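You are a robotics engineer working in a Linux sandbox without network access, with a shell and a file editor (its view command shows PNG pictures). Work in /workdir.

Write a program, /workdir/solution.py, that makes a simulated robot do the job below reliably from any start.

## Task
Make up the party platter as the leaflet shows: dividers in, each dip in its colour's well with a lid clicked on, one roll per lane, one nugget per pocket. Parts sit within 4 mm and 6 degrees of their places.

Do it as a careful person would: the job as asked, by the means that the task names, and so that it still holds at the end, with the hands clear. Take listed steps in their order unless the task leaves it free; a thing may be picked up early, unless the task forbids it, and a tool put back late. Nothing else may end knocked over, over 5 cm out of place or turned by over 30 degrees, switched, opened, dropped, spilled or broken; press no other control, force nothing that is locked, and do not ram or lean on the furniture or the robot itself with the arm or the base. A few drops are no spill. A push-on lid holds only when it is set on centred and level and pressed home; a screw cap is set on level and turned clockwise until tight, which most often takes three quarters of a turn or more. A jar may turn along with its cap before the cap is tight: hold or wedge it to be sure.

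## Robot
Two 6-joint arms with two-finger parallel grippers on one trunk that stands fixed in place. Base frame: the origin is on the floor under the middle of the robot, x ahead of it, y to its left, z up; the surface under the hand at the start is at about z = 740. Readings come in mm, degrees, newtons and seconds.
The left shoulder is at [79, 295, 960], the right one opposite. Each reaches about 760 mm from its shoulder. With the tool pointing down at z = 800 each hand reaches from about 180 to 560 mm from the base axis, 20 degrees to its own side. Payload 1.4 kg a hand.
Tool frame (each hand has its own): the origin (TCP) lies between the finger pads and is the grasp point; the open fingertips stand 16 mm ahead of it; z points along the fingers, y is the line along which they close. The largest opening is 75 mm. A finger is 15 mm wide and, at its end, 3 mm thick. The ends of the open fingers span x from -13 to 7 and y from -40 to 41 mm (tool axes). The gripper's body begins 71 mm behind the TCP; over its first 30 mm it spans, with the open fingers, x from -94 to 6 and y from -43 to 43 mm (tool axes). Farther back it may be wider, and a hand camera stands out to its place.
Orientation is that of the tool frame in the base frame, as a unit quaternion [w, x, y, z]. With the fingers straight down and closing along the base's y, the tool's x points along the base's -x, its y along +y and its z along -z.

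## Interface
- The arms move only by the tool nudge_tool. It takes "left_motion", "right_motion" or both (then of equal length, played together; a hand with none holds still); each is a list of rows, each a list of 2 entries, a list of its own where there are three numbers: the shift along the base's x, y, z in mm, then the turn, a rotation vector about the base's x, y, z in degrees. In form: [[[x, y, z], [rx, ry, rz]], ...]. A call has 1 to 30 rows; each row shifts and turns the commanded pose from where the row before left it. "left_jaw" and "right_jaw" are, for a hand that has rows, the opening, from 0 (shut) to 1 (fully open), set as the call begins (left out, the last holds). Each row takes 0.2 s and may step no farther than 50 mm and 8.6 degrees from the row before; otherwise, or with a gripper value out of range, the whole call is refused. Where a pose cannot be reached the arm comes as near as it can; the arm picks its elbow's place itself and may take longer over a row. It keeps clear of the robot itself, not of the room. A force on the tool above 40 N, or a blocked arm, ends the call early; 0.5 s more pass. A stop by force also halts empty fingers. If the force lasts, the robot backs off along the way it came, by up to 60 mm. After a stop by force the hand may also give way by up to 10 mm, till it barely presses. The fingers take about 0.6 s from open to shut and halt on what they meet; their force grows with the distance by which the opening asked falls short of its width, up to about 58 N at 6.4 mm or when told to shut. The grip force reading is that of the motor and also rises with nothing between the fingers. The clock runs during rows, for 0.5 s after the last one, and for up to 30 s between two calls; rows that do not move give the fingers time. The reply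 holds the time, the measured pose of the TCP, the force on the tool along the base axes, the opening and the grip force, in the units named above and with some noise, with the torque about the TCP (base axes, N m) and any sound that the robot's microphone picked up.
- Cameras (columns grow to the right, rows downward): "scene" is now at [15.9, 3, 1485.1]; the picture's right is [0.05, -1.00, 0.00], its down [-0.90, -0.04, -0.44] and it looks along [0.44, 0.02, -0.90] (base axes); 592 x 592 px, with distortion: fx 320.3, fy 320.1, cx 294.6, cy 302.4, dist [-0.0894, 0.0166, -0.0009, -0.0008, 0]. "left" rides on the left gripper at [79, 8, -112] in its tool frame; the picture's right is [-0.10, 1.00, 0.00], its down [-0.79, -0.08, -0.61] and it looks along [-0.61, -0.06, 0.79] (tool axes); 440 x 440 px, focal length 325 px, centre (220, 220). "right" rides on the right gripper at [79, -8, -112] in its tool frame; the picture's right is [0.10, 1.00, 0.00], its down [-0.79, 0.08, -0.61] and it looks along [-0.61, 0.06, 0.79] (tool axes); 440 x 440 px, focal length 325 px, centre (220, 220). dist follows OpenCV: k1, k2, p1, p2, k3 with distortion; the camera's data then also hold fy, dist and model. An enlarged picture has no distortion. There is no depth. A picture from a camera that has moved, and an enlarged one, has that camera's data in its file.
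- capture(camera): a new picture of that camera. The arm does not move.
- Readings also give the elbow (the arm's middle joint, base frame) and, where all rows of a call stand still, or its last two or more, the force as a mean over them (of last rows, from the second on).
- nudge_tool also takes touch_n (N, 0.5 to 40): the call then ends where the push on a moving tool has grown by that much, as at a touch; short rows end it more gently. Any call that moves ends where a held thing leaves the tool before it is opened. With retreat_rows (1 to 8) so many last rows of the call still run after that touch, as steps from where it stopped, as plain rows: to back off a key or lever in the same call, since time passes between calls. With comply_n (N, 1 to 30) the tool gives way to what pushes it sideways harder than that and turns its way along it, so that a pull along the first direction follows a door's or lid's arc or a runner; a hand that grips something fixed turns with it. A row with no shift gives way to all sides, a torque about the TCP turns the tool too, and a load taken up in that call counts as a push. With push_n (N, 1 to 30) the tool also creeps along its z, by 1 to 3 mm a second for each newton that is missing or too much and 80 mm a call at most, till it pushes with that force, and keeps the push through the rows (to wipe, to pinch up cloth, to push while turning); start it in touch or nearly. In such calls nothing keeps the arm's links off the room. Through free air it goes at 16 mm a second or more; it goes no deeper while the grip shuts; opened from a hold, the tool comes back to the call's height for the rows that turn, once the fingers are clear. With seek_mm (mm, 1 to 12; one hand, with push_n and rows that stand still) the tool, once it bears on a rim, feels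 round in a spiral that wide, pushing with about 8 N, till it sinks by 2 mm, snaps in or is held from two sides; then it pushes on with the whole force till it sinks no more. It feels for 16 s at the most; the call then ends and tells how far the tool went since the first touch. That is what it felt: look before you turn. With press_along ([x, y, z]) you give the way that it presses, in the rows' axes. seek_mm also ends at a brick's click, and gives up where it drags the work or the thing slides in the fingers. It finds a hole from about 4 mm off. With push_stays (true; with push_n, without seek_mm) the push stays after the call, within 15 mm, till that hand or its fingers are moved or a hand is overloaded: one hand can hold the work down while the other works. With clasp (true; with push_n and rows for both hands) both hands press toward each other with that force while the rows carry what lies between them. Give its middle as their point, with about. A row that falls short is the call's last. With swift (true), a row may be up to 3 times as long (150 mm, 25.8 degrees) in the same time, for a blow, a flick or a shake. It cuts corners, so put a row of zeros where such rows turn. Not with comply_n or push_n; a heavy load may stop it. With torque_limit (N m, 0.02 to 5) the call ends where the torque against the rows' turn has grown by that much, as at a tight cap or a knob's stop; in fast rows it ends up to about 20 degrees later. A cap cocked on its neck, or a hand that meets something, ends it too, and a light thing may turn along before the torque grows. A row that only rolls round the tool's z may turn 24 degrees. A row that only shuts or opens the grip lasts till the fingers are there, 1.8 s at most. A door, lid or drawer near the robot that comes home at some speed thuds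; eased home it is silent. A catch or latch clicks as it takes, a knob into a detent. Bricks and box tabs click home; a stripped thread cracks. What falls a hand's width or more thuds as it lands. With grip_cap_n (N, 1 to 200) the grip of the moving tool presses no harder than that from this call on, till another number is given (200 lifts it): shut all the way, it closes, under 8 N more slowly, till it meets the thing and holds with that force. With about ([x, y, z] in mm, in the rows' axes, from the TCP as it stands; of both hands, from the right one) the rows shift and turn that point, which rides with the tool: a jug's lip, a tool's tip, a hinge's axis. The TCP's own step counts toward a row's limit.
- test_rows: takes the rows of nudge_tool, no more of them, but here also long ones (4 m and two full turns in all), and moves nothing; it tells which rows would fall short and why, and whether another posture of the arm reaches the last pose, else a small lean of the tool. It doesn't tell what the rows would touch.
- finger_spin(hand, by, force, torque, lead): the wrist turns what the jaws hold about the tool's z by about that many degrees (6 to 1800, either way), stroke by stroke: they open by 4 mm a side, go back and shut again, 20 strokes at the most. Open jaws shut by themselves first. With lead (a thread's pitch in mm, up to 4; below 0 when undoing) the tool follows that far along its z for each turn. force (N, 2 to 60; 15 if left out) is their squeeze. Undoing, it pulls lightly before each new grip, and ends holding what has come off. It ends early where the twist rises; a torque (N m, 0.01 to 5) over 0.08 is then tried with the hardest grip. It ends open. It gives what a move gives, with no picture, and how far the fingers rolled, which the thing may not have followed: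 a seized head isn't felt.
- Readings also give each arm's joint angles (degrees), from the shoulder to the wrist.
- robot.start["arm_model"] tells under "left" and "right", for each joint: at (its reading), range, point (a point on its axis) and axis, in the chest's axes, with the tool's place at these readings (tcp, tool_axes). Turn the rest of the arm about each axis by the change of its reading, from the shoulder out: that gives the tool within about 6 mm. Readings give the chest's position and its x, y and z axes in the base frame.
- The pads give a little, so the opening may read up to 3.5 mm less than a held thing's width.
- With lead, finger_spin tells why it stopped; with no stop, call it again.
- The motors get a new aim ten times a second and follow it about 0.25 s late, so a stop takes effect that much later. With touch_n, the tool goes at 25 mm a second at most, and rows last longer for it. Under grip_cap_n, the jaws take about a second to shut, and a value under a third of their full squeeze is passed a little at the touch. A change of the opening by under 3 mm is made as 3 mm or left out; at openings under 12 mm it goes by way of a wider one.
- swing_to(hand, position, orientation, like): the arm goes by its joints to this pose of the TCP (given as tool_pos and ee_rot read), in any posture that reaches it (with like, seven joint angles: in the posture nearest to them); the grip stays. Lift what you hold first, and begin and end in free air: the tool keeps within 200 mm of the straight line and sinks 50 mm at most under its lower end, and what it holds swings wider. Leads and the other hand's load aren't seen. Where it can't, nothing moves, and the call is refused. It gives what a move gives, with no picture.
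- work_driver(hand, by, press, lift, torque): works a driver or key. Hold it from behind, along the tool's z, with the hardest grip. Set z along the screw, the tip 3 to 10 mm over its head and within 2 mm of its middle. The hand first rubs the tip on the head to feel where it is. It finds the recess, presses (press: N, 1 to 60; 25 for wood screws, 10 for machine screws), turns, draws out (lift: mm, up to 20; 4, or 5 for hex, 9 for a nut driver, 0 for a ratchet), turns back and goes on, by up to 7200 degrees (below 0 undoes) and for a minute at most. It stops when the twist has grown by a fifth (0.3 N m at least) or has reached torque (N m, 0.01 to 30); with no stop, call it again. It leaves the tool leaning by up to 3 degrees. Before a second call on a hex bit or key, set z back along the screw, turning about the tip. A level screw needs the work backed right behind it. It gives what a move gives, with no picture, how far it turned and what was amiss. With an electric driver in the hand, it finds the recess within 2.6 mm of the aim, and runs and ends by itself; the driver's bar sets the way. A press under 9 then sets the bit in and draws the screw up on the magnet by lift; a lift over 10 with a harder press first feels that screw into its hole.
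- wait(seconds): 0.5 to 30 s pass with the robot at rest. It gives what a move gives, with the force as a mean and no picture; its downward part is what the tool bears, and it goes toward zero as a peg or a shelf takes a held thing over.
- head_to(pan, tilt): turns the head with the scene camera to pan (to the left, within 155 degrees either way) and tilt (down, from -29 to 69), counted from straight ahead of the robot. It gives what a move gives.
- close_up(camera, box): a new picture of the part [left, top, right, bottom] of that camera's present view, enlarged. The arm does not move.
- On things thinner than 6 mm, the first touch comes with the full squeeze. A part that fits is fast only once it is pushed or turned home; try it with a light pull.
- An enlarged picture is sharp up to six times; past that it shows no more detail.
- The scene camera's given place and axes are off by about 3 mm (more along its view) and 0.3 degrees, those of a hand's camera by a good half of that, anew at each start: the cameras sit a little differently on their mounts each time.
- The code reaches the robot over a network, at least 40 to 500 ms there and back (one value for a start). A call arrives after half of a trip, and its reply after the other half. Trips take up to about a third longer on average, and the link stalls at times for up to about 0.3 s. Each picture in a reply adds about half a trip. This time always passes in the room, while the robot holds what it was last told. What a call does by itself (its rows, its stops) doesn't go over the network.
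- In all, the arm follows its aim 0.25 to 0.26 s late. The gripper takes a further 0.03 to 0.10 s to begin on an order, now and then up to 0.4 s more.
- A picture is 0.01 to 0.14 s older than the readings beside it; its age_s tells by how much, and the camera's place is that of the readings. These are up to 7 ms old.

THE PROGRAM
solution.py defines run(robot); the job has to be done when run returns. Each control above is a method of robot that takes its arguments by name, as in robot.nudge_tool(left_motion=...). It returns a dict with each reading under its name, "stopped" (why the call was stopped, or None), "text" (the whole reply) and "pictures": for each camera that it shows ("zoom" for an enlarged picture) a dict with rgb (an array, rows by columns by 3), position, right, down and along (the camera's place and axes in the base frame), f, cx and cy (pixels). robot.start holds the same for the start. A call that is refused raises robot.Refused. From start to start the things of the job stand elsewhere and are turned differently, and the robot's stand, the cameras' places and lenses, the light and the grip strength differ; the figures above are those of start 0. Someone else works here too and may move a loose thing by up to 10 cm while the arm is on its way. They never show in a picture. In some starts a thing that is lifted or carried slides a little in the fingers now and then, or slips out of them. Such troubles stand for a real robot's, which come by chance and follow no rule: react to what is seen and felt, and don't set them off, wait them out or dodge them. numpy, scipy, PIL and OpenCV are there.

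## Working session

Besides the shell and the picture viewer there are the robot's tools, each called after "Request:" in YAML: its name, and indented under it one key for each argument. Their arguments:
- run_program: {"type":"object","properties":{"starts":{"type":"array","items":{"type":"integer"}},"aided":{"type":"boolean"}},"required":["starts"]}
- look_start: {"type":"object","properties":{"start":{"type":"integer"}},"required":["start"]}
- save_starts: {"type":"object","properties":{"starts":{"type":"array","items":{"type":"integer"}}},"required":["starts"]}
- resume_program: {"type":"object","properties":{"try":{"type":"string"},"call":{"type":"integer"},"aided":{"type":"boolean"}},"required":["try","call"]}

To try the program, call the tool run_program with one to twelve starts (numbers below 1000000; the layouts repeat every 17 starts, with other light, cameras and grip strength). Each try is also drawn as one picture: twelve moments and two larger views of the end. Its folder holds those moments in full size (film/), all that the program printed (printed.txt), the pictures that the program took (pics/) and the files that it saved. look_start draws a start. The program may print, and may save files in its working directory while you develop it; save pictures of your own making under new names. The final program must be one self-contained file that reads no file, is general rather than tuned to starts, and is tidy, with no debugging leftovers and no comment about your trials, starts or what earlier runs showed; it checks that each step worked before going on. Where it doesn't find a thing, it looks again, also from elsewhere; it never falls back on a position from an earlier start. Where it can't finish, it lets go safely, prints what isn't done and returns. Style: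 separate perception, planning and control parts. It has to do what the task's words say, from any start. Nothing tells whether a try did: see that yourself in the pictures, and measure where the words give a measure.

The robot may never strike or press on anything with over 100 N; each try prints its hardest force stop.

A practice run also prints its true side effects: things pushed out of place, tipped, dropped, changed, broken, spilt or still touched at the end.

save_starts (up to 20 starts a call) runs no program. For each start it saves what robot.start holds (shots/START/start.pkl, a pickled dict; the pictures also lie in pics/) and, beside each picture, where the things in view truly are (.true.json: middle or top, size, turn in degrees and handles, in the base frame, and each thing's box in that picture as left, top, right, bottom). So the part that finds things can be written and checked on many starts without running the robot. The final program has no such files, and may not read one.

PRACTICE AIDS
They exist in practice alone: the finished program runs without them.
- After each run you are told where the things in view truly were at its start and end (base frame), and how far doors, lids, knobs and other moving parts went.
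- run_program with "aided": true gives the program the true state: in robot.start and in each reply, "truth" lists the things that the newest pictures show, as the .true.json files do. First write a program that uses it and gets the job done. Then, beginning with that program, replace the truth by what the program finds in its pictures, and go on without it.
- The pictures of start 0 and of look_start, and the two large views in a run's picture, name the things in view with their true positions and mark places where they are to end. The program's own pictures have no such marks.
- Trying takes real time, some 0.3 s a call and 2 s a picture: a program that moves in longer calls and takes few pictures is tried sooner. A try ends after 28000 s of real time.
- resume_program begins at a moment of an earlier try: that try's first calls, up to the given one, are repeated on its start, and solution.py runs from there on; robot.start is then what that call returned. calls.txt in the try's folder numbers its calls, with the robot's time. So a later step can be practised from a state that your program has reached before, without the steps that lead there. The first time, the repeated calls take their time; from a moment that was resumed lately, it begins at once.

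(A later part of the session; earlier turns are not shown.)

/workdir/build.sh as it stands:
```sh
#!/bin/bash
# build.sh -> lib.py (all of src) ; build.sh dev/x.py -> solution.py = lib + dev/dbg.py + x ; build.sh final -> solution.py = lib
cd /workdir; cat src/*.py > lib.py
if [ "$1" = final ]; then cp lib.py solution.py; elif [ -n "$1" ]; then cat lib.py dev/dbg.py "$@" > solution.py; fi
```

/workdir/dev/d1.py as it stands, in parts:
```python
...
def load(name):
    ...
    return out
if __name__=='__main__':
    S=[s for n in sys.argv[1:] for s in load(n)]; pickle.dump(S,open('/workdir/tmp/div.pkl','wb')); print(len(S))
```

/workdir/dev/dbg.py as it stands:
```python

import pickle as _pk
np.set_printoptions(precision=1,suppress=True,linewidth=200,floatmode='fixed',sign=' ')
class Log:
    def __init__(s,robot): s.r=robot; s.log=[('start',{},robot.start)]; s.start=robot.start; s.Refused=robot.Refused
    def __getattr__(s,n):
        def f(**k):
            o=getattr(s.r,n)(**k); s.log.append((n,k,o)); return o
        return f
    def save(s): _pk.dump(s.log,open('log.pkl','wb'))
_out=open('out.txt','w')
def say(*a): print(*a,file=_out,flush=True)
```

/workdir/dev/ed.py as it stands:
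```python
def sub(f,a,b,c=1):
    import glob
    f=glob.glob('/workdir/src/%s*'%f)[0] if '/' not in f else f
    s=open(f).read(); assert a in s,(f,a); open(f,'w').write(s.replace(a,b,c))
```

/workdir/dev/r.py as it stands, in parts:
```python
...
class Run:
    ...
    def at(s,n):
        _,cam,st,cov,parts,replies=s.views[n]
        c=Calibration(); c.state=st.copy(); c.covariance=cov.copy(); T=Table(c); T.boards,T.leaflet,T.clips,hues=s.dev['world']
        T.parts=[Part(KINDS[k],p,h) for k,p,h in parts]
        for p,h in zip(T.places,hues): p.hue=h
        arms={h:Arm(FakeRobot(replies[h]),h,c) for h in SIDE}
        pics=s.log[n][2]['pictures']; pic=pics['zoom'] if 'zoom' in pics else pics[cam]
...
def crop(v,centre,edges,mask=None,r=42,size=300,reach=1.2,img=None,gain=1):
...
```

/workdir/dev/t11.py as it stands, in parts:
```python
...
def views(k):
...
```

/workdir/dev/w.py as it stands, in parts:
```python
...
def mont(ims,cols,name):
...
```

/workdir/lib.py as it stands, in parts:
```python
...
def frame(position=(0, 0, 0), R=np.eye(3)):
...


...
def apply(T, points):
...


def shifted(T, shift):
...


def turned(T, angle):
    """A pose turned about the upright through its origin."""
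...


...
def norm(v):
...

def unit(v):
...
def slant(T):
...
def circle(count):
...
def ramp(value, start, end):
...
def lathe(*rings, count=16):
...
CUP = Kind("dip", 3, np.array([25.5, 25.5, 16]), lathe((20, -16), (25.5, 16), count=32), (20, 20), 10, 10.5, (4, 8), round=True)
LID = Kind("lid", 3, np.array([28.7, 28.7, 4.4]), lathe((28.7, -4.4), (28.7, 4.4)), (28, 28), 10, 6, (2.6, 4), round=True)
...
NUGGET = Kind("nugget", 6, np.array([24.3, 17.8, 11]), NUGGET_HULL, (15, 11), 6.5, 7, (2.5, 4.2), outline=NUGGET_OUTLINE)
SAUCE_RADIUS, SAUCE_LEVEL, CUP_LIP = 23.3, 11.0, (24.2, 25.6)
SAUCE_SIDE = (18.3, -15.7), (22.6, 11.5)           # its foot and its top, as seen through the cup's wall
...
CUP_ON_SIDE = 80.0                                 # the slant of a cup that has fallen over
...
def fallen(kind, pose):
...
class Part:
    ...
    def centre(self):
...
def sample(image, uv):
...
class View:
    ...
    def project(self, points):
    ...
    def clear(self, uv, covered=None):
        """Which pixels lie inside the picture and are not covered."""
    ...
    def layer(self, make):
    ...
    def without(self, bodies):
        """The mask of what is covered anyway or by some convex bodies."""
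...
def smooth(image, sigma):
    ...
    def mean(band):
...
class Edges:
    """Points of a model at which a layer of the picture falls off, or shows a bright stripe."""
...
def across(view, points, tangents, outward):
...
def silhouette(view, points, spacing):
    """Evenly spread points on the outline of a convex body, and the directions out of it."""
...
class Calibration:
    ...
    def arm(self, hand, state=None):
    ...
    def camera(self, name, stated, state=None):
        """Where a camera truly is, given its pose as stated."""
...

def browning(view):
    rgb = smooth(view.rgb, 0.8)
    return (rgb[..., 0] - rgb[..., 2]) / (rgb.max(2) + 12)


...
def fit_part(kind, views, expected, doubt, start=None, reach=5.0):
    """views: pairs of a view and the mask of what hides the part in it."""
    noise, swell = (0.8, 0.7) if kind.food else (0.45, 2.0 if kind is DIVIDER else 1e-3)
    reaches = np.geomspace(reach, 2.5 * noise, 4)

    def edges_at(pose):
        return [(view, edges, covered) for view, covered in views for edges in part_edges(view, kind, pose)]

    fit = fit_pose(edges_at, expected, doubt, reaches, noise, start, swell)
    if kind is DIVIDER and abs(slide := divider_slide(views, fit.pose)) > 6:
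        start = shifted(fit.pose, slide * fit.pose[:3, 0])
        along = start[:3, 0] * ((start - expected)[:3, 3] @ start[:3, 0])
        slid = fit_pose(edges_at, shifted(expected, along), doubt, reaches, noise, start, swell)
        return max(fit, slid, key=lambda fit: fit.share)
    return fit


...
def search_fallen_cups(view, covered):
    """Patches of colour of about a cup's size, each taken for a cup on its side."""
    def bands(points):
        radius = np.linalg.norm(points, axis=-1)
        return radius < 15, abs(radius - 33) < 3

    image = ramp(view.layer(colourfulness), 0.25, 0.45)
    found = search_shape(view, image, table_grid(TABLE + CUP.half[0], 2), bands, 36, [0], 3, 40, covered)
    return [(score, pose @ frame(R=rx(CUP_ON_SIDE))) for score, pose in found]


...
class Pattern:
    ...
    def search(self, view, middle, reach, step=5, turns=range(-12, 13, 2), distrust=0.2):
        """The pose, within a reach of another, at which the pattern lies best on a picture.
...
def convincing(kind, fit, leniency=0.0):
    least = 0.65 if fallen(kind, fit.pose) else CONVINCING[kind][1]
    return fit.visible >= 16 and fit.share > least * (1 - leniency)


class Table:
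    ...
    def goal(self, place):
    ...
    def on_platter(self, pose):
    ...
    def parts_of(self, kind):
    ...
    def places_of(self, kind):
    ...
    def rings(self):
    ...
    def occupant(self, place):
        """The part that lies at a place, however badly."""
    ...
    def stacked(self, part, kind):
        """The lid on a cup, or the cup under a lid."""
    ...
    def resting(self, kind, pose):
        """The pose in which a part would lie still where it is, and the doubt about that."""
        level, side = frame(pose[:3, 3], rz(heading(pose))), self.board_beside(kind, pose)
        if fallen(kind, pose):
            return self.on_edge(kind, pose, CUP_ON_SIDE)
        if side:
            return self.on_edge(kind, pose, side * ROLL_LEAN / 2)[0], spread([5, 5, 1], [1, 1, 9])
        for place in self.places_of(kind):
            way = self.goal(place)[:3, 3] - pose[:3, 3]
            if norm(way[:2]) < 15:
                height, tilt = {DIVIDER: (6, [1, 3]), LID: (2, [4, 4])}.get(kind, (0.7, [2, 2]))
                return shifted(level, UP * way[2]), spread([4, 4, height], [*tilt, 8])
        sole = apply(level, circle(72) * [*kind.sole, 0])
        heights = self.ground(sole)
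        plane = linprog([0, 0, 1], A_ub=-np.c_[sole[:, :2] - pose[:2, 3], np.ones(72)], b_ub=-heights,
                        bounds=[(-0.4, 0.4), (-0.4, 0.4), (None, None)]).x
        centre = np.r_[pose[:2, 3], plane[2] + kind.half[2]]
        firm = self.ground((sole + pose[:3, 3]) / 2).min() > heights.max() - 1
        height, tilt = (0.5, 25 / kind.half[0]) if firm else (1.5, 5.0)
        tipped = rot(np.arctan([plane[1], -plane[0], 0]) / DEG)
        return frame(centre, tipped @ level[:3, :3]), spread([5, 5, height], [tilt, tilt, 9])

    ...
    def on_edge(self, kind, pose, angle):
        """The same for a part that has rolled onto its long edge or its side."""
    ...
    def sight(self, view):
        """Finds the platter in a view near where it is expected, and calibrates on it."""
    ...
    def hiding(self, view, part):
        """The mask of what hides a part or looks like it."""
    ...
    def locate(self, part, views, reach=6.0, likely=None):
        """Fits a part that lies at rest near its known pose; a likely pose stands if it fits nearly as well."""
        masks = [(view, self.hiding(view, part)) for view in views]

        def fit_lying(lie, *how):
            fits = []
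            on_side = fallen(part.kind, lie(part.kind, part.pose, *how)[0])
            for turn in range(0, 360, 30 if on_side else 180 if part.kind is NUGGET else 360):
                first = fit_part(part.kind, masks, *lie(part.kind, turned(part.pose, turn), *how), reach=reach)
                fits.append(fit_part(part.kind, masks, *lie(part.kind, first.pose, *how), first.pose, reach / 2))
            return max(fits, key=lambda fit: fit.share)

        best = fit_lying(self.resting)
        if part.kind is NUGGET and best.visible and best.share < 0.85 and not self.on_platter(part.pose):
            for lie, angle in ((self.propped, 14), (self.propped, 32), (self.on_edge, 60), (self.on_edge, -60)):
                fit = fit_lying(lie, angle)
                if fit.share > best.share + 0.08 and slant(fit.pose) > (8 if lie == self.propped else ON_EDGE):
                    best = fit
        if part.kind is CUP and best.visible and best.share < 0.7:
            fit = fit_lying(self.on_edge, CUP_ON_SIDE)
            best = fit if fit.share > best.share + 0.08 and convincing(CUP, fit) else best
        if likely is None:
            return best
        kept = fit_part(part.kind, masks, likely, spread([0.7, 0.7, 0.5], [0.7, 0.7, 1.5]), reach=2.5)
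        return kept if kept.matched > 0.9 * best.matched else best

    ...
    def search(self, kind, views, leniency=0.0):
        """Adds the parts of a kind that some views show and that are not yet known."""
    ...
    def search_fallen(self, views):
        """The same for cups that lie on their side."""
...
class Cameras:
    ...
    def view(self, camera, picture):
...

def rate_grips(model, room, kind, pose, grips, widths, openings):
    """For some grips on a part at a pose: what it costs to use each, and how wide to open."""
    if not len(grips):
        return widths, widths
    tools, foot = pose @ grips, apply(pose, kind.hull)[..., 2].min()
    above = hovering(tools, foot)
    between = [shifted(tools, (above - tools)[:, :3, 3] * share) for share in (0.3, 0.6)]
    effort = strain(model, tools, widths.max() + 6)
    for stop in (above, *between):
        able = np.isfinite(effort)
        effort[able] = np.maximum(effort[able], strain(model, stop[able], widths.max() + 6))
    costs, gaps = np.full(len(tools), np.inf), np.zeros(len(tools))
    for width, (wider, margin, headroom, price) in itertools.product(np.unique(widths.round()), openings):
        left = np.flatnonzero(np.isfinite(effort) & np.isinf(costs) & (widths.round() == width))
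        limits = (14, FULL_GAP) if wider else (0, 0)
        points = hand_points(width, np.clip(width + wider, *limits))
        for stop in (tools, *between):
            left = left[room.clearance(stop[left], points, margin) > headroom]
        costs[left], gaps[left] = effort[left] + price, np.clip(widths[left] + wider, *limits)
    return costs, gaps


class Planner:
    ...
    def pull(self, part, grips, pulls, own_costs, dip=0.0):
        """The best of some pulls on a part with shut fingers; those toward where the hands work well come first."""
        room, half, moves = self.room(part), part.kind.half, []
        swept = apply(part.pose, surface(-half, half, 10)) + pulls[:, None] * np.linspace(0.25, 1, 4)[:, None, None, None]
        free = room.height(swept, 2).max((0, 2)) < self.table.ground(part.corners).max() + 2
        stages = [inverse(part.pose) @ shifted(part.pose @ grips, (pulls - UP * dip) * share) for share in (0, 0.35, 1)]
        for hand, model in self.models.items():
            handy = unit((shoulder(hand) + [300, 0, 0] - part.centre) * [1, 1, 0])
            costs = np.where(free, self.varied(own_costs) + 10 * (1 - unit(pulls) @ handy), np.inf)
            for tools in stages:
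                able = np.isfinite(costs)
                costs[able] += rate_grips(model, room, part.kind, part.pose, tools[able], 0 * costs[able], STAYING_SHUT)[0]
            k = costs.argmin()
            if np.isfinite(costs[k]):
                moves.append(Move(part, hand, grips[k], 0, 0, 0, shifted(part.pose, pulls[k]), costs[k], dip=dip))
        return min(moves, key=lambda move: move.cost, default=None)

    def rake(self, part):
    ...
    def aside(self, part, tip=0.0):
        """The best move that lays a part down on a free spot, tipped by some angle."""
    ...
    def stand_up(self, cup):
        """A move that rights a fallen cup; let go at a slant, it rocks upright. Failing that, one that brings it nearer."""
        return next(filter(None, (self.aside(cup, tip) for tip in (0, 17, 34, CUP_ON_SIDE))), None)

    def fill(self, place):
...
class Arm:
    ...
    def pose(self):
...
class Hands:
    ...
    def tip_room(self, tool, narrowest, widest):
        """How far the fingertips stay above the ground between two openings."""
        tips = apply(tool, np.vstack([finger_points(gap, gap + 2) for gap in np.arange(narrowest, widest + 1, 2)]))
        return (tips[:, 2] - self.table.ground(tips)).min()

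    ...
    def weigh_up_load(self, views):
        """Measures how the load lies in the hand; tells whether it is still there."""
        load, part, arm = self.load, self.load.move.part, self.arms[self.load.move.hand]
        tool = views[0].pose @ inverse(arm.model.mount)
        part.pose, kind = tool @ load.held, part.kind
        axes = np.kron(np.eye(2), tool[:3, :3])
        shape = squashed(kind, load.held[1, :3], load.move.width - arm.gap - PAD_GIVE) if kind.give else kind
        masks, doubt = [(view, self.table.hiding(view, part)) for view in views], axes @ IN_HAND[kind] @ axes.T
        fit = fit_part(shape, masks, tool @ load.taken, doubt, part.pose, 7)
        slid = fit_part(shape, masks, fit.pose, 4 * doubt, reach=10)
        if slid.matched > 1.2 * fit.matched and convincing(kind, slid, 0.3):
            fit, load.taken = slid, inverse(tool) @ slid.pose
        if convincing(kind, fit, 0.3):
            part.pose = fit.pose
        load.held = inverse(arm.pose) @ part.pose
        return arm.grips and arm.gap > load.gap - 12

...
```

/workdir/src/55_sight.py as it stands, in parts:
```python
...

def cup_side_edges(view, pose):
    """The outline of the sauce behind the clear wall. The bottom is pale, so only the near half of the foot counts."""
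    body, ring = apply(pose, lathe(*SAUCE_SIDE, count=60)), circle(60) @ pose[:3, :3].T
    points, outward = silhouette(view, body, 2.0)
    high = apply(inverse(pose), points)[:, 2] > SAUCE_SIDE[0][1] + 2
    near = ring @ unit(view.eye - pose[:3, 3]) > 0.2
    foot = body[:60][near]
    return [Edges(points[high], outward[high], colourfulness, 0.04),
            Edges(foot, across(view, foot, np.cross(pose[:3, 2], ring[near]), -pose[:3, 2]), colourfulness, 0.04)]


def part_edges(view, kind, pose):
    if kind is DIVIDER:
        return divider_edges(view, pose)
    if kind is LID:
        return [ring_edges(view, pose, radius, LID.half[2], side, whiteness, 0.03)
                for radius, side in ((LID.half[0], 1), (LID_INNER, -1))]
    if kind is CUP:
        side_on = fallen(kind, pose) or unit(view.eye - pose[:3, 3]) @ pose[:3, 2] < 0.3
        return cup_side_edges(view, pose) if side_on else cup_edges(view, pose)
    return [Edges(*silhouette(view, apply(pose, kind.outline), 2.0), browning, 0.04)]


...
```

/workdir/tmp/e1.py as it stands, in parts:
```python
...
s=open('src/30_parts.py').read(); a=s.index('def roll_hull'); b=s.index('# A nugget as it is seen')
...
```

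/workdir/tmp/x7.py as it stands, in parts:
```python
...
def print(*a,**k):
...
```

View /workdir/runs/040_start6/film.png

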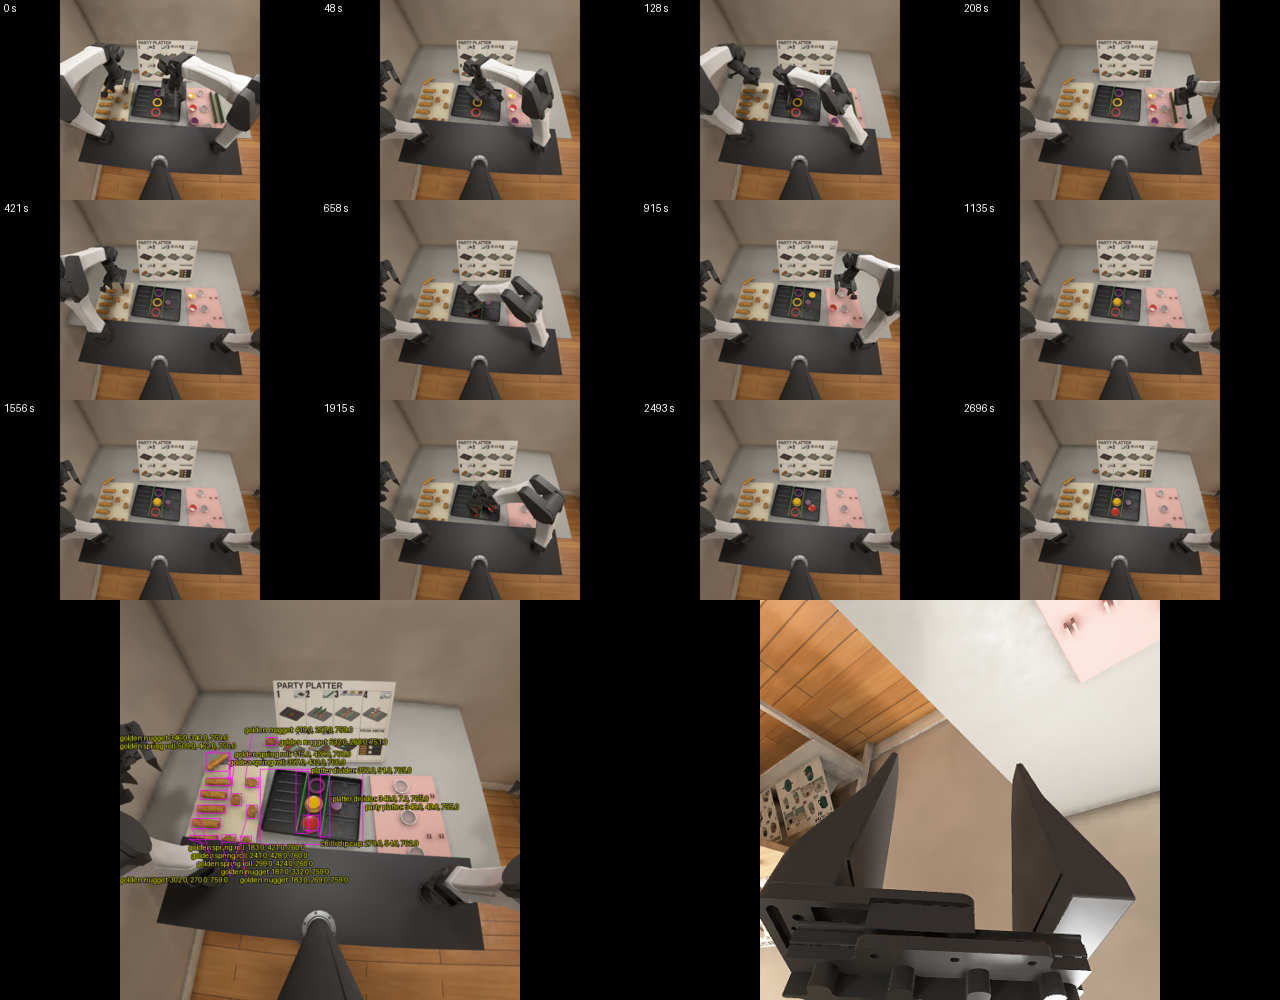

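```bash
cd /workdir/dev; cat > t4.py <<'E'
from r import *
import glob
def dark(v,pose):
    uv=v.project(apply(pose,lathe((4,8),(9,8),(14,8)))); ok=v.clear(uv)
    if ok.sum()<8: return np.nan,np.nan
    c=sample(v.layer(colourfulness),uv[None])[0][ok]; b=sample(v.rgb.max(2),uv[None])[0][ok]
    return np.mean((c<0.25)&(b<150)),np.mean(c<0.25)
pos=[];neg=[]
for d in sorted(glob.glob('/workdir/runs/03[89]_*'))[int(sys.argv[1])::2]:
    name=d.split('/')[-1]
    if name in('039_start155','038_start144'): continue
    try: R=Run(name)
    except Exception: continue
    ks=sorted(R.views)
    for n in ks[9:75:2]:
        T,v,arms=R.at(n)
        if not T.parts: continue
        T.sight(v)
        for p in T.parts_of(CUP):
            if p.centre[2]>775 or T.stacked(p,LID) or not v.clear(v.project(p.corners)).any(): continue
            m=[(v,T.hiding(v,p))]
            f=fit_part(CUP,m,*T.resting(CUP,p.pose),reach=9); f=fit_part(CUP,m,*T.resting(CUP,f.pose),f.pose,4.5)
            if f.visible>=30: pos.append((name,n,v.camera,*p.centre[:2].round(),f.share,f.visible,*dark(v,f.pose)))
        for w in T.places_of(CUP):
            if not T.occupant(w):
                p=Part(CUP,shifted(T.goal(w),np.r_[np.random.randn(2)*8,0])); m=[(v,T.hiding(v,p))]
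                f=fit_part(CUP,m,*T.resting(CUP,p.pose),reach=9); f=fit_part(CUP,m,*T.resting(CUP,f.pose),f.pose,4.5)
                if f.visible>=30: neg.append((name,n,v.camera,*p.centre[:2].round(),f.share,f.visible,*dark(v,f.pose)))
pickle.dump((pos,neg),open('/workdir/tmp/cups%s.pkl'%sys.argv[1],'wb'))
E
(OMP_NUM_THREADS=1 python3 t4.py 0 & OMP_NUM_THREADS=1 python3 t4.py 1; wait); cat > t5.py <<'E'
from r import *
np.set_printoptions(precision=2)
P=[pickle.load(open('/workdir/tmp/cups%d.pkl'%k,'rb')) for k in (0,1)]
pos=P[0][0]+P[1][0]; neg=P[0][1]+P[1][1]
for nm,L in(('pos',pos),('neg',neg)):
    for cam in (True,False):
        A=np.array([l[5:] for l in L if (l[2]=='scene')==cam],float); print(nm,'scene' if cam else 'hand',len(A))
        for k in (0,2,3): print('  ',np.nanpercentile(A[:,k],[0,.5,2,5,25,50,75,95,98,99.5,100]))
for l in sorted(pos,key=lambda l:l[5])[:25]: print(l[:3],np.array(l[3:],float))
E
python3 t5.py
```

```text
pos scene 83
   [ 0.00  0.03  0.10  0.56  0.66  0.77  0.85  0.91  0.92  0.93  0.94]
   [ 0.00  0.00  0.00  0.00  0.00  0.00  0.00  0.00  0.00  0.00  0.00]
   [ 0.00  0.00  0.00  0.00  0.00  0.00  0.25  0.60  0.76  1.00  1.00]
pos hand 250
   [ 0.13  0.17  0.25  0.33  0.49  0.69  0.85  0.98  1.00  1.00  1.00]
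   [ 0.00  0.00  0.00  0.00  0.00  0.00  0.00  0.29  0.53  0.74  0.93]
   [ 0.00  0.00  0.00  0.00  0.00  0.00  0.06  0.70  0.96  1.00  1.00]
neg scene 146
   [ 0.09  0.11  0.15  0.17  0.23  0.26  0.30  0.38  0.40  0.45  0.53]
   [ 0.14  0.19  0.23  0.38  0.75  0.81  0.90  1.00  1.00  1.00  1.00]
   [ 0.14  0.19  0.23  0.38  0.75  0.81  0.90  1.00  1.00  1.00  1.00]
neg hand 270
   [ 0.09  0.14  0.15  0.18  0.28  0.36  0.44  0.54  0.57  0.60  0.62]
   [ 0.00  0.00  0.00  0.00  0.10  0.29  0.71  0.83  0.93  1.00  1.00]
   [ 0.00  0.00  0.00  0.00  0.10  0.35  0.71  0.88  0.93  1.00  1.00]
('038_start89', 125, 'scene') [ 231.00 -225.00    0.00   60.00    0.00    1.00]
('038_start95', 114, 'scene') [ 517.00 -200.00    0.07   67.00    0.00    0.62]
('038_start86', 125, 'scene') [ 480.00 -246.00    0.11   70.00    0.00    1.00]
('038_start86', 78, 'right') [ 480.00 -246.00    0.13   45.00    0.00    0.96]
('038_start85', 121, 'scene') [ 238.00 -239.00    0.15   66.00    0.00    0.00]
('039_start163', 109, 'left') [ 285.00 -191.00    0.16   76.00    0.00    1.00]
('038_start95', 106, 'left') [ 517.00 -200.00    0.20   61.00    0.00    1.00]
('038_start86', 93, 'left') [ 480.00 -246.00    0.20   64.00    0.00    0.96]
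('038_start86', 118, 'left') [ 480.00 -246.00    0.25   69.00    0.00    0.96]
('038_start89', 100, 'left') [ 233.00 -225.00    0.25   91.00    0.21    0.40]
('038_start91', 130, 'left') [ 411.00 -203.00    0.26   31.00    0.00    0.00]
('038_start94', 108, 'left') [ 281.00 -256.00    0.28   89.00    0.15    0.15]
('039_start160', 83, 'left') [ 608.00 -376.00    0.31   65.00    0.00    0.00]
('039_start156', 66, 'left') [ 462.00 -324.00    0.31   93.00    0.00    0.00]
('039_start163', 64, 'left') [ 285.00 -190.00    0.32   82.00    0.52    0.81]
('039_start158', 88, 'left') [ 238.00 -189.00    0.32   65.00    0.93    0.93]
('038_start91', 130, 'left') [ 222.00 -218.00    0.33   87.00    0.69    0.69]
('038_start99', 119, 'left') [ 241.00 -138.00    0.33   81.00    0.25    0.27]
('039_start161', 106, 'left') [ 290.00 -189.00    0.33   90.00    0.31    0.31]
('039_start156', 85, 'left') [ 227.00 -306.00    0.34   71.00    0.17    0.19]
('038_start95', 59, 'left') [ 284.00 -190.00    0.34   93.00    0.62    0.62]
('039_start156', 127, 'left') [ 462.00 -324.00    0.35   79.00    0.00    0.10]
('038_start85', 100, 'left') [ 238.00 -240.00    0.35   93.00    0.75    0.75]
('038_start90', 52, 'left') [ 432.00 -189.00    0.36   56.00    0.00    0.00]
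('039_start160', 83, 'left') [ 342.00 -289.00    0.36   81.00    0.21    0.21]
```

```bash
cd /workdir/dev; cat > t6.py <<'E'
from r import *
CASES=[('040_start155',(313,317,319,321,323),(412,-100)),('040_start155',(200,265,269),(490,-175)),('040_start9',(290,321,324),(391,-94)),('040_start15',(133,251,253),(448,-163)),('040_start3',(280,302),(442,-272)),('040_start155',(126,152),(345,-38)),('040_start155',(424,428,432),(316,-93)),('040_start9',(123,158),(393,-141)),('040_start3',(179,237),(295,-199))]
if __name__=='__main__':
  ims=[]
  for name,ns,xy in CASES:
    R=Run(name)
    for n in ns:
        n=min(k for k in R.views if k>=n); T,v,a=R.at(n); T.sight(v)
        ims.append(crop(v,np.r_[xy,768.],[],None,55,230)); cv2.putText(ims[-1],'%s #%d %s'%(name[9:],n,v.camera[0]),(5,20),0,.6,(255,255,0),2)
  mont(ims,7,'a')
E
python3 t6.py; grep "MOVE\|SETBACK\|put #\|fallen\|seen" ../runs/040_start12/out.txt | grep -v divider | cut -c1-120 | head -30
```

```text
  seen #34 [-1.9  2.8  0.0 -0.0  0.0  0.0] (32, 32) ERR [ 0.5  0.7 -0.0] yaw -0 tilt 0
  put #65 (60, 62) [-0.6 -0.6  0.2] [ 0.9  0.3] ERR [ 0.5 -2.4  0.2] yaw -0 tilt 0
  seen #69 [-1.8  0.1  0.0  0.0 -0.0 -0.2] (31, 31) ERR [ 1.1 -1.7 -0.0] yaw -0 tilt 0
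  put #100 (60, 60) [-0.2  0.2  0.4] [ 0.9  0.4] ERR [-0.2 -2.6  0.4] yaw -0 tilt 0
#105 t231 MOVE r dip(299,-256)->(518,-22) c0.8 y-90 t-15 l0 a0 g51/66/60
  seen #107 [-2.7  2.1 -0.4 -0.7 -1.4 -0.0] (64, 72) 
#118 SETBACK test drop (64, 72)
  put #142 (29, 62) [-6.3 -3.7  6.9] [ 10.1  36.7] 
#142 t314 MOVE r dip(512,-25)->(518,-21) c1.8 y120 t20 l0 a0 g50/65/59
  seen #145 [-12.3 -27.6   0.4 -32.7  27.6  -0.6] (26, 38) 
#145 t324 MOVE r dip(499,-52)->(518,-21) c1.5 y60 t25 l0 a0 g50/65/59
#147 SETBACK the dip is not where it was (14, 54)
#174 t406 MOVE r dip(477,-255)->(440,-22) c0.0 y-75 t0 l0 a0 g50/65/59
  seen #176 [-0.8 -0.5  0.4 -0.4  2.2 -0.2] (64, 67) 
#190 SETBACK test drop (64, 67)
#213 SETBACK the dip is not where it was put (18, 68)
#240 t568 MOVE r dip(585,-231)->(300,-250)* c10.5 y90 t-70 l0 a0 g51/66/60
  seen #243 [ 3.6 -4.3  2.3  0.1  4.1 -0.4] (74, 78) 
#243 t579 MOVE r dip(588,-235)->(300,-250)* c19.8 y90 t-90 l0 a0 g51/66/60
  seen #245 [ 0.4  3.7 -1.1 -1.6 -0.9 -0.1] (70, 76) 
  put #272 (55, 67) [-4.3  9.8 -2.1]  
#272 t641 MOVE r dip(295,-240)->(440,-22) c0.2 y-150 t10 l0 a0 g50/65/59
  seen #274 [-0.2  2.8 -6.1 27.5  8.0 -0.3] (67, 77) 
#274 t648 MOVE r dip(295,-237)->(440,-22) c0.2 y-105 t10 l0 a0 g50/65/59
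  seen #276 [ 0.2  0.7 -0.1  1.2  1.4  0.1] (95, 102) 
#300 SETBACK something near the dip has been moved (75, 117)
#327 t780 MOVE r dip(324,-26)->(362,-24) c0.4 y75 t5 l0 a0 g50/65/59
#329 SETBACK the dip is not where it was (11, 65)
#355 t862 MOVE r dip(335,-23)->(475,-250)* c9.8 y-90 t50 l0 a0 g51/56/60
  seen #358 [ 25.7  -8.9 -10.3 -34.2  45.4 103.4] (27, 66) 
```

View /workdir/tmp/a.png

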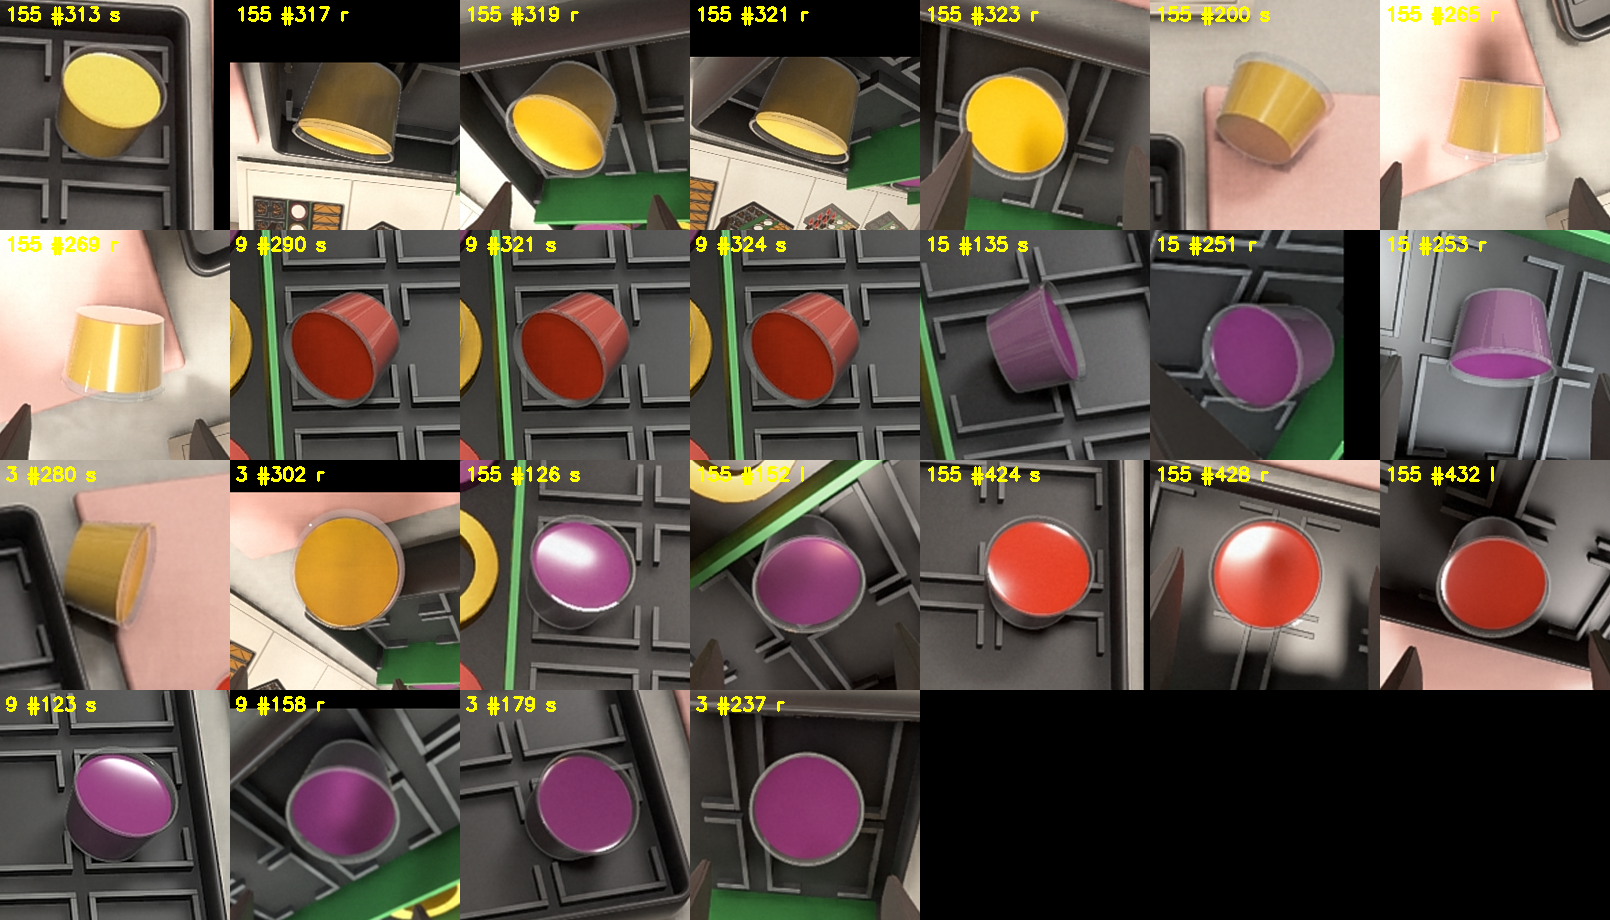

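```bash
cd /workdir && python3 - <<'E'
import sys; sys.path[:0]=['dev']
from ed import *
s=open('src/55_sight.py').read()
a=s.index('def cup_side_edges'); b=s.index('def part_edges')
s=s[:a]+'''def cup_side_edges(view, pose):
    """The outline of the sauce behind the clear wall, and the border of a bottom that mirrors something pale."""
    body, ring, axis = apply(pose, lathe(*SAUCE_SIDE, count=60)), circle(60) @ pose[:3, :3].T, pose[:3, 2]
    toward = unit(view.eye - body[:60])
    near = ((ring * toward).sum(1) > 0.2) & (toward @ axis < -0.1)
    foot = body[:60][near]
    return [Edges(*silhouette(view, body, 2.0), colourfulness, 0.04),
            Edges(foot, across(view, foot, np.cross(axis, ring[near]), -axis), colourfulness, 0.08, sure=False)]


def hollow(view, pose):
    """Whether a dark hole shows where a cup's sauce should be, as in the ring of an empty well."""
    uv = view.project(apply(pose, lathe(*((radius, SAUCE_LEVEL - 2) for radius in (5, 11, 17)))))
    colour, brightness = (sample(image, uv[None])[0] for image in (view.layer(colourfulness), view.rgb.max(2)))
    dark = (colour < 0.25) & (brightness < brightness[colour.argmax()]) | (colour.max() < 0.25) & (brightness < 150)
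    return (dark & view.clear(uv)).mean() > 0.15


'''+s[b:]
open('src/55_sight.py','w').write(s)
sub('60','''        if fallen(kind, pose):
            return self.on_edge(kind, pose, CUP_ON_SIDE)
''','')
sub('60','''        if part.kind is CUP and best.visible and best.share < 0.7:
            fit = fit_lying(self.on_edge, CUP_ON_SIDE)
            best = fit if fit.share > best.share + 0.08 and convincing(CUP, fit) else best
''','''        if part.kind is CUP and best.visible and (best.share < 0.7 or fallen(CUP, part.pose)):
            fit = fit_lying(self.on_edge, CUP_ON_SIDE)
            if fit.share > best.share and convincing(CUP, fit) and abs(slant(fit.pose) - CUP_ON_SIDE) < 16:
                return fit
        if part.kind is CUP and self.on_platter(best.pose) and hollow(views[0], best.pose):
            return replace(best, matched=0)
''')
sub('60','''            on_side = fallen(part.kind, lie(part.kind, part.pose, *how)[0])
            for turn in range(0, 360, 30 if on_side else 180 if part.kind is NUGGET else 360):
''','''            for turn in range(0, 360, 180 if part.kind is NUGGET else 30 if lie == self.on_edge else 360):
''')
sub('75','''        return next(filter(None, (self.aside(cup, tip) for tip in (0, 17, 34, CUP_ON_SIDE))), None)
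''','''        return cheapest(self.aside(cup, tip) for tip in (0, 17, 34)) or self.aside(cup, CUP_ON_SIDE)
''')
sub('75','''        return min(moves, key=lambda move: move.cost, default=None)
''','''        return cheapest(moves)
''')
sub('75','''def rate_grips(''','''def cheapest(moves):
    return min(filter(None, moves), key=lambda move: move.cost, default=None)


def rate_grips(''')
sub('85','''        return arm.grips and arm.gap > load.gap - 12''','''        return arm.grips and abs(arm.gap - load.gap) < 12''')
sub('85','''np.arange(narrowest, widest + 1, 2)''','''np.arange(narrowest, max(widest, narrowest) + 1, 2)''')
E
./build.sh; cd dev; cat > t7.py <<'E'
from r import *
from t6 import CASES
CASES=CASES+[('039_start155',(180,183,443,458),(504,-40)),('040_start12',(238,243,245),(587,-233))]
ims=[]
for name,ns,xy in CASES:
    R=Run(name)
    for n in ns:
        n=min(k for k in R.views if k>=n); T,v,a=R.at(n); T.sight(v)
        T.parts=[p for p in T.parts if p.kind is not CUP or norm(p.centre[:2]-xy)>30 and p.centre[2]<790 and (not T.on_platter(p.pose))]; k=len(T.parts)
        c=np.r_[xy,768.]; how='s'
        T.search(CUP,[v]); new=[p for p in T.parts[k:] if norm(p.centre-c)<30]; T.parts=T.parts[:k]
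        if not new: T.search_fallen([v]); new=[p for p in T.parts[k:] if norm(p.centre-c)<30]; how='f'
        e=[]
        if new:
            p=new[0]; f=T.locate(p,[v],9); e=part_edges(v,CUP,p.pose); print(name,n,v.camera,how,p.centre,round(slant(p.pose)),round(np.degrees(np.arctan2(p.pose[1,2],p.pose[0,2]))),(f.matched,f.visible),round(slant(f.pose)))
        else: print(name,n,v.camera,'none')
        ims.append(crop(v,c,e,None,55,230)); cv2.putText(ims[-1],'%s #%d %s'%(name[9:],n,v.camera[0]),(5,20),0,.6,(255,255,0),2)
mont(ims,8,'a')
E
python3 t7.py
```

```text
040_start155 313 scene s [419.4 -96.2 765.2] 10 -35 (64, 112) 11
040_start155 317 right s [412.8 -96.8 765.4] 11 -52 (65, 106) 11
040_start155 319 right s [418.2 -95.4 766.6] 17 -53 (78, 111) 17
040_start155 321 right s [409.5 -98.7 766.3] 15 -55 (64, 108) 15
040_start155 323 right s [418.6 -96.8 769.6] 17 -44 (85, 103) 17
040_start155 200 scene s [ 490.6 -176.3  771.0] 81 -27 (72, 74) 81
040_start155 265 right s [ 491.0 -174.4  773.2] 78 -28 (69, 70) 80
040_start155 269 right s [ 490.4 -174.0  774.3] 80 -28 (70, 93) 80
040_start9 290 scene none
040_start9 321 scene f [390.4 -93.3 770.0] 76 134 (36, 85) 4
040_start9 324 scene f [385.2 -89.1 766.0] 5 161 (35, 85) 3
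040_start15 135 scene none
040_start15 251 right none
040_start15 253 right none
040_start3 280 scene s [ 448.8 -271.4  763.3] 75 -124 (70, 71) 75
040_start3 302 right f [ 441.6 -273.3  771.1] 74 -125 (79, 79) 74
040_start155 126 scene s [345.7 -38.3 765.7] 9 -80 (107, 120) 9
040_start155 152 left s [346.2 -37.2 766.5] 10 -62 (113, 118) 10
040_start155 424 scene s [315.4 -92.5 767.7] 4 -132 (71, 116) 4
040_start155 428 right s [315.3 -93.2 771.0] 7 140 (104, 105) 6
040_start155 432 left s [314.7 -93.1 769.1] 4 113 (89, 112) 4
040_start9 123 scene s [ 393.2 -141.5  765.9] 11 -73 (93, 117) 11
040_start9 158 right s [ 392.1 -142.5  766.9] 14 -66 (118, 120) 15
040_start3 179 scene s [ 293.3 -200.4  765.1] 11 -139 (91, 117) 11
040_start3 237 right s [ 294.4 -199.3  767.6] 17 -107 (120, 120) 17
039_start155 180 right f [504.3 -42.8 764.4] 79 50 (74, 85) 79
039_start155 183 scene s [505.5 -38.7 762.8] 73 55 (55, 69) 73
039_start155 443 right f [503.2 -42.0 763.9] 79 51 (63, 87) 79
039_start155 458 scene s [505.8 -40.6 762.7] 74 55 (60, 69) 73
040_start12 238 right none
040_start12 243 right s [ 588.3 -235.7  766.5] 80 -72 (72, 76) 80
040_start12 245 right s [ 589.1 -231.7  765.3] 78 -72 (70, 74) 78
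```

View /workdir/tmp/a.png

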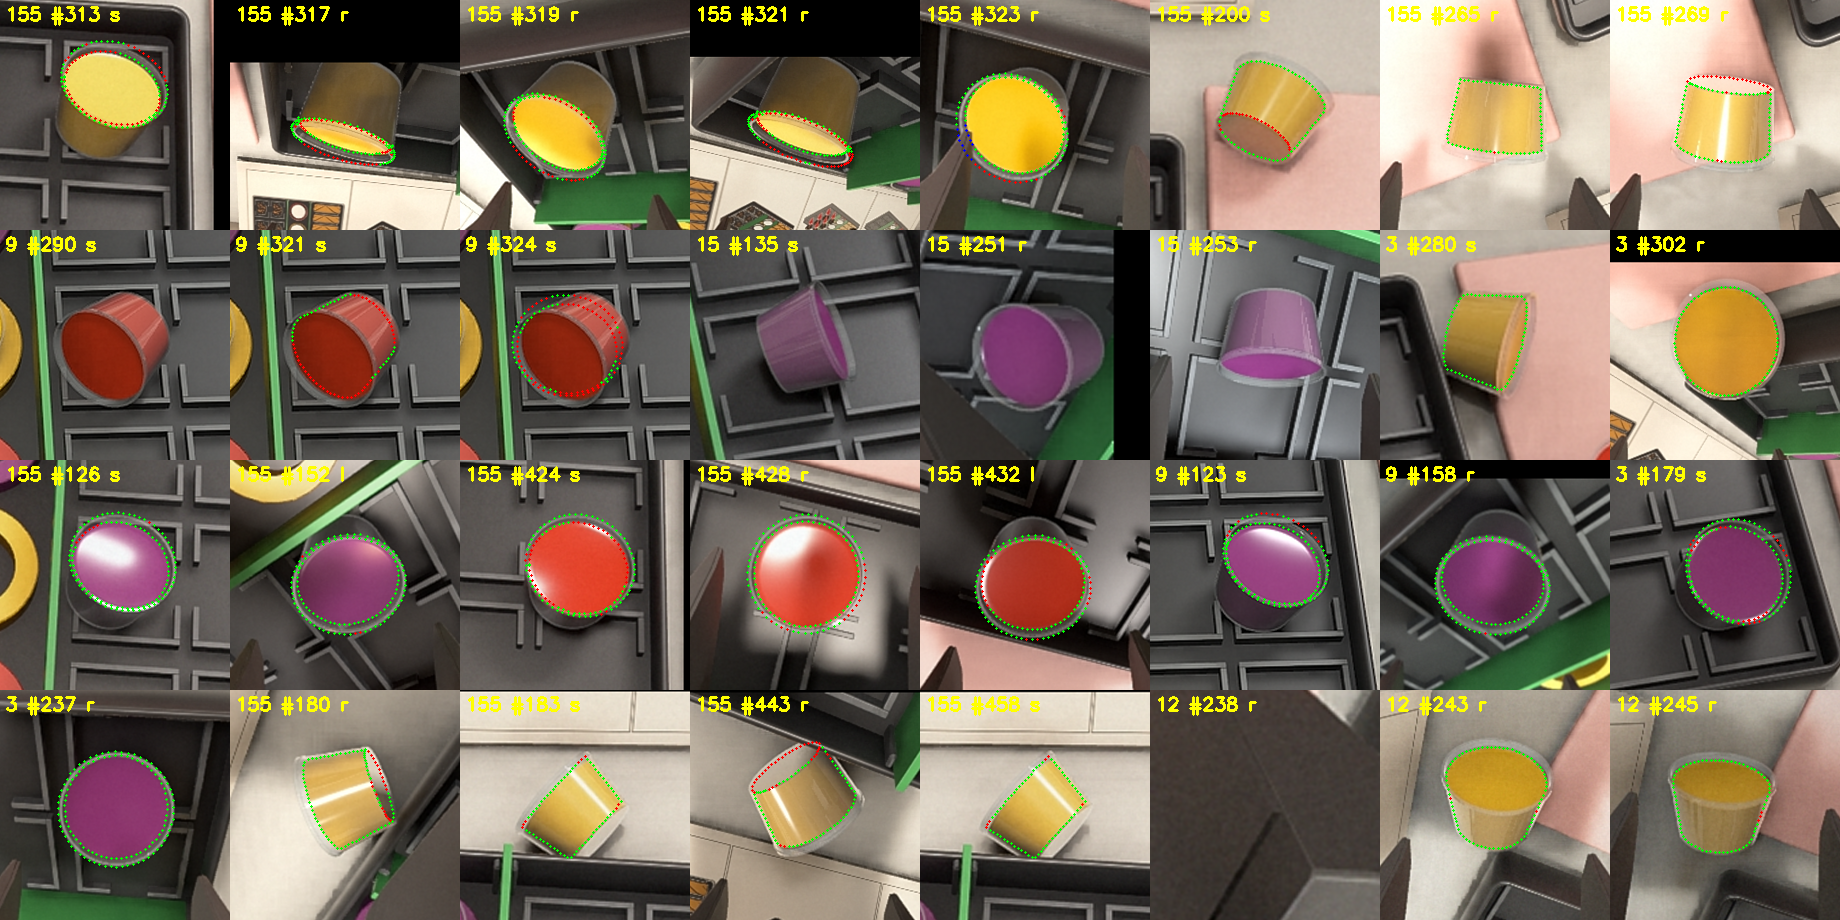

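```bash
cd /workdir/dev; cat > t8.py <<'E'
from r import *
ims=[]
for name,ns,xy in [('040_start9',(290,324),(391,-94)),('040_start15',(133,251,253),(448,-163)),('040_start12',(238,),(587,-233))]:
    R=Run(name)
    for n in ns:
        n=min(k for k in R.views if k>=n); T,v,a=R.at(n); T.sight(v)
        T.parts=[p for p in T.parts if p.kind is not CUP]
        g=search_fallen_cups(v,v.without([p.corners for p in T.parts if p.kind is not LID]+T.rings())); print(name,n,[(round(s,2),p[:2,3]) for s,p in g])
        p=Part(CUP,frame(np.r_[xy,768.])); m=[(v,T.hiding(v,p))]; res=[]
        for h in range(0,360,30):
            f=fit_part(CUP,m,*T.on_edge(CUP,turned(p.pose,h),80),reach=9)
            res.append(fit_part(CUP,m,*T.on_edge(CUP,f.pose,80),f.pose,4.5))
        f=max(res,key=lambda f:f.share); print('   ',f.matched,f.visible,f.pose[:3,3],slant(f.pose))
        ims.append(crop(v,p.centre,part_edges(v,CUP,f.pose),m[0][1],45,260,img=v.layer(colourfulness),gain=330))
mont(ims,6,'b')
E
python3 t8.py
```

```text
040_start9 290 [(0.96, array([392.0, -94.0])), (0.08, array([358.0, -10.0])), (0.07, array([434.0, -22.0]))]
    50 75 [389.6 -93.9 770.1] 75.50165779192064
040_start9 324 [(0.96, array([392.0, -94.0])), (0.08, array([358.0, -10.0])), (0.07, array([434.0, -22.0]))]
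    47 75 [389.5 -93.8 770.2] 78.23076579003028
040_start15 135 [(0.75, array([ 542.0, -304.0])), (0.3, array([ 210.0, -196.0])), (0.21, array([ 452.0, -174.0]))]
    64 70 [ 451.2 -163.2  768.5] 63.548438796023525
040_start15 251 [(0.99, array([ 414.0, -308.0])), (0.92, array([ 456.0, -162.0])), (0.86, array([ 554.0, -312.0]))]
    53 80 [ 447.9 -163.4  772.9] 64.2868316945436
040_start15 253 [(0.46, array([ 454.0, -172.0])), (0.16, array([ 528.0, -294.0])), (0.08, array([490.0, -92.0]))]
    71 73 [ 450.4 -160.0  771.1] 63.63807145434869
040_start12 238 [(0.9, array([ 384.0, -264.0])), (0.03, array([ 446.0, -408.0])), (0.03, array([ 450.0, -456.0]))]
    0 0 [ 587.0 -233.0  762.5] 80.0
```

View /workdir/tmp/b.png

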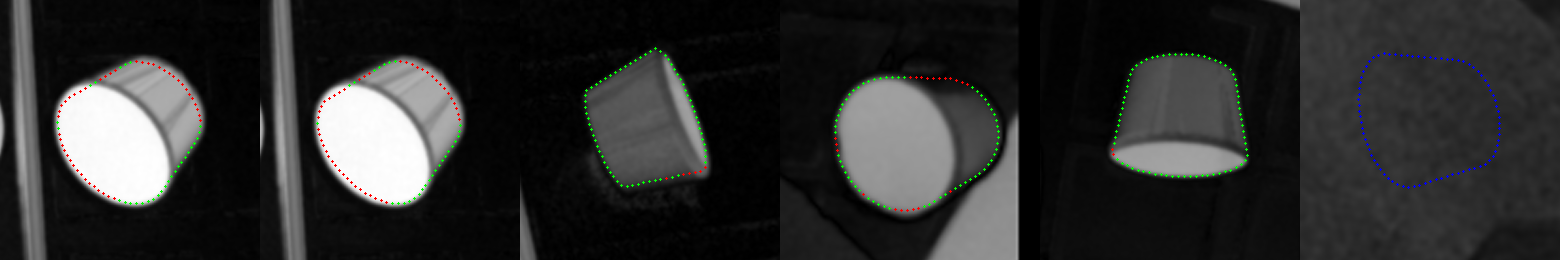

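```bash
cd /workdir && python3 - <<'E'
import sys; sys.path[:0]=['dev']
from ed import *
sub('55','''def browning(view):''','''def tint(view):
    """Colourfulness, with more weight on purple, which shows only faintly through a cup's wall."""
    rgb = smooth(view.rgb, 0.8)
    return view.layer(colourfulness) + np.maximum(rgb[..., 2] - rgb[..., 1], 0) / (rgb.max(2) + 25)


def browning(view):''')
sub('55','''2.0), colourfulness, 0.04),
            Edges(foot, across(view, foot, np.cross(axis, ring[near]), -axis), colourfulness, 0.08, sure=False)]''','''2.0), tint, 0.04),
            Edges(foot, across(view, foot, np.cross(axis, ring[near]), -axis), tint, 0.08, sure=False)]''')
sub('55','''    image = ramp(view.layer(colourfulness), 0.25, 0.45)
''','''    image = ramp(view.layer(tint), 0.25, 0.45)
''')
sub('55','''(0.8, 0.7) if kind.food else''','''(0.8, 0.7) if kind.food or fallen(kind, expected) else''')
sub('60','''CUP_ON_SIDE) < 16:''','''CUP_ON_SIDE) < 22:''')
sub('60','''least = 0.65 if''','''least = 0.75 if''')
E
./build.sh; cd dev; python3 t7.py
```

```text
040_start155 313 scene s [416.5 -95.5 768.6] 92 -13 (61, 74) 93
040_start155 317 right s [412.8 -96.8 765.4] 11 -52 (44, 57) 99
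040_start155 319 right s [415.9 -99.5 768.4] 79 42 (70, 85) 80
040_start155 321 right s [409.5 -98.7 766.3] 15 -55 (64, 108) 15
040_start155 323 right s [418.6 -96.8 769.6] 17 -44 (85, 103) 17
040_start155 200 scene s [ 491.0 -176.5  770.5] 80 -27 (73, 74) 80
040_start155 265 right s [ 491.7 -174.8  770.7] 77 -28 (69, 70) 80
040_start155 269 right s [ 491.6 -175.0  771.1] 80 -28 (73, 94) 80
040_start9 290 scene s [391.2 -94.3 768.7] 69 138 (72, 75) 69
040_start9 321 scene s [391.1 -94.2 768.7] 69 138 (73, 75) 69
040_start9 324 scene s [391.1 -94.2 768.7] 69 138 (73, 75) 69
040_start15 135 scene f [ 450.1 -162.8  768.6] 84 -79 (67, 69) 84
040_start15 251 right f [ 451.3 -160.2  768.9] 69 -87 (70, 80) 67
040_start15 253 right f [ 451.2 -160.2  768.8] 65 -90 (73, 73) 65
040_start3 280 scene s [ 449.2 -271.8  762.6] 76 -124 (71, 71) 76
040_start3 302 right f [ 447.6 -262.6  764.3] 76 -124 (78, 78) 75
040_start155 126 scene s [345.7 -38.3 765.7] 9 -80 (107, 120) 9
040_start155 152 left s [346.2 -37.2 766.5] 10 -62 (113, 118) 10
040_start155 424 scene s [315.4 -92.5 767.7] 4 -132 (71, 116) 4
040_start155 428 right s [315.3 -93.2 771.0] 7 140 (104, 105) 6
040_start155 432 left s [314.7 -93.1 769.1] 4 113 (89, 112) 4
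040_start9 123 scene s [ 393.2 -141.5  765.9] 11 -73 (93, 117) 11
040_start9 158 right s [ 392.1 -142.5  766.9] 14 -66 (118, 120) 15
040_start3 179 scene s [ 293.3 -200.4  765.1] 11 -139 (91, 117) 11
040_start3 237 right s [ 294.4 -199.3  767.6] 17 -107 (120, 120) 17
039_start155 180 right f [504.1 -41.6 762.6] 79 50 (76, 87) 79
039_start155 183 scene s [505.6 -38.7 762.5] 73 54 (64, 69) 73
039_start155 443 right f [505.9 -41.1 761.9] 77 53 (44, 86) 1
039_start155 458 scene s [505.8 -40.6 762.5] 73 55 (66, 69) 73
040_start12 238 right none
040_start12 243 right s [ 587.8 -233.8  763.2] 81 -72 (75, 76) 81
040_start12 245 right s [ 588.8 -231.0  763.0] 79 -72 (70, 74) 79
```

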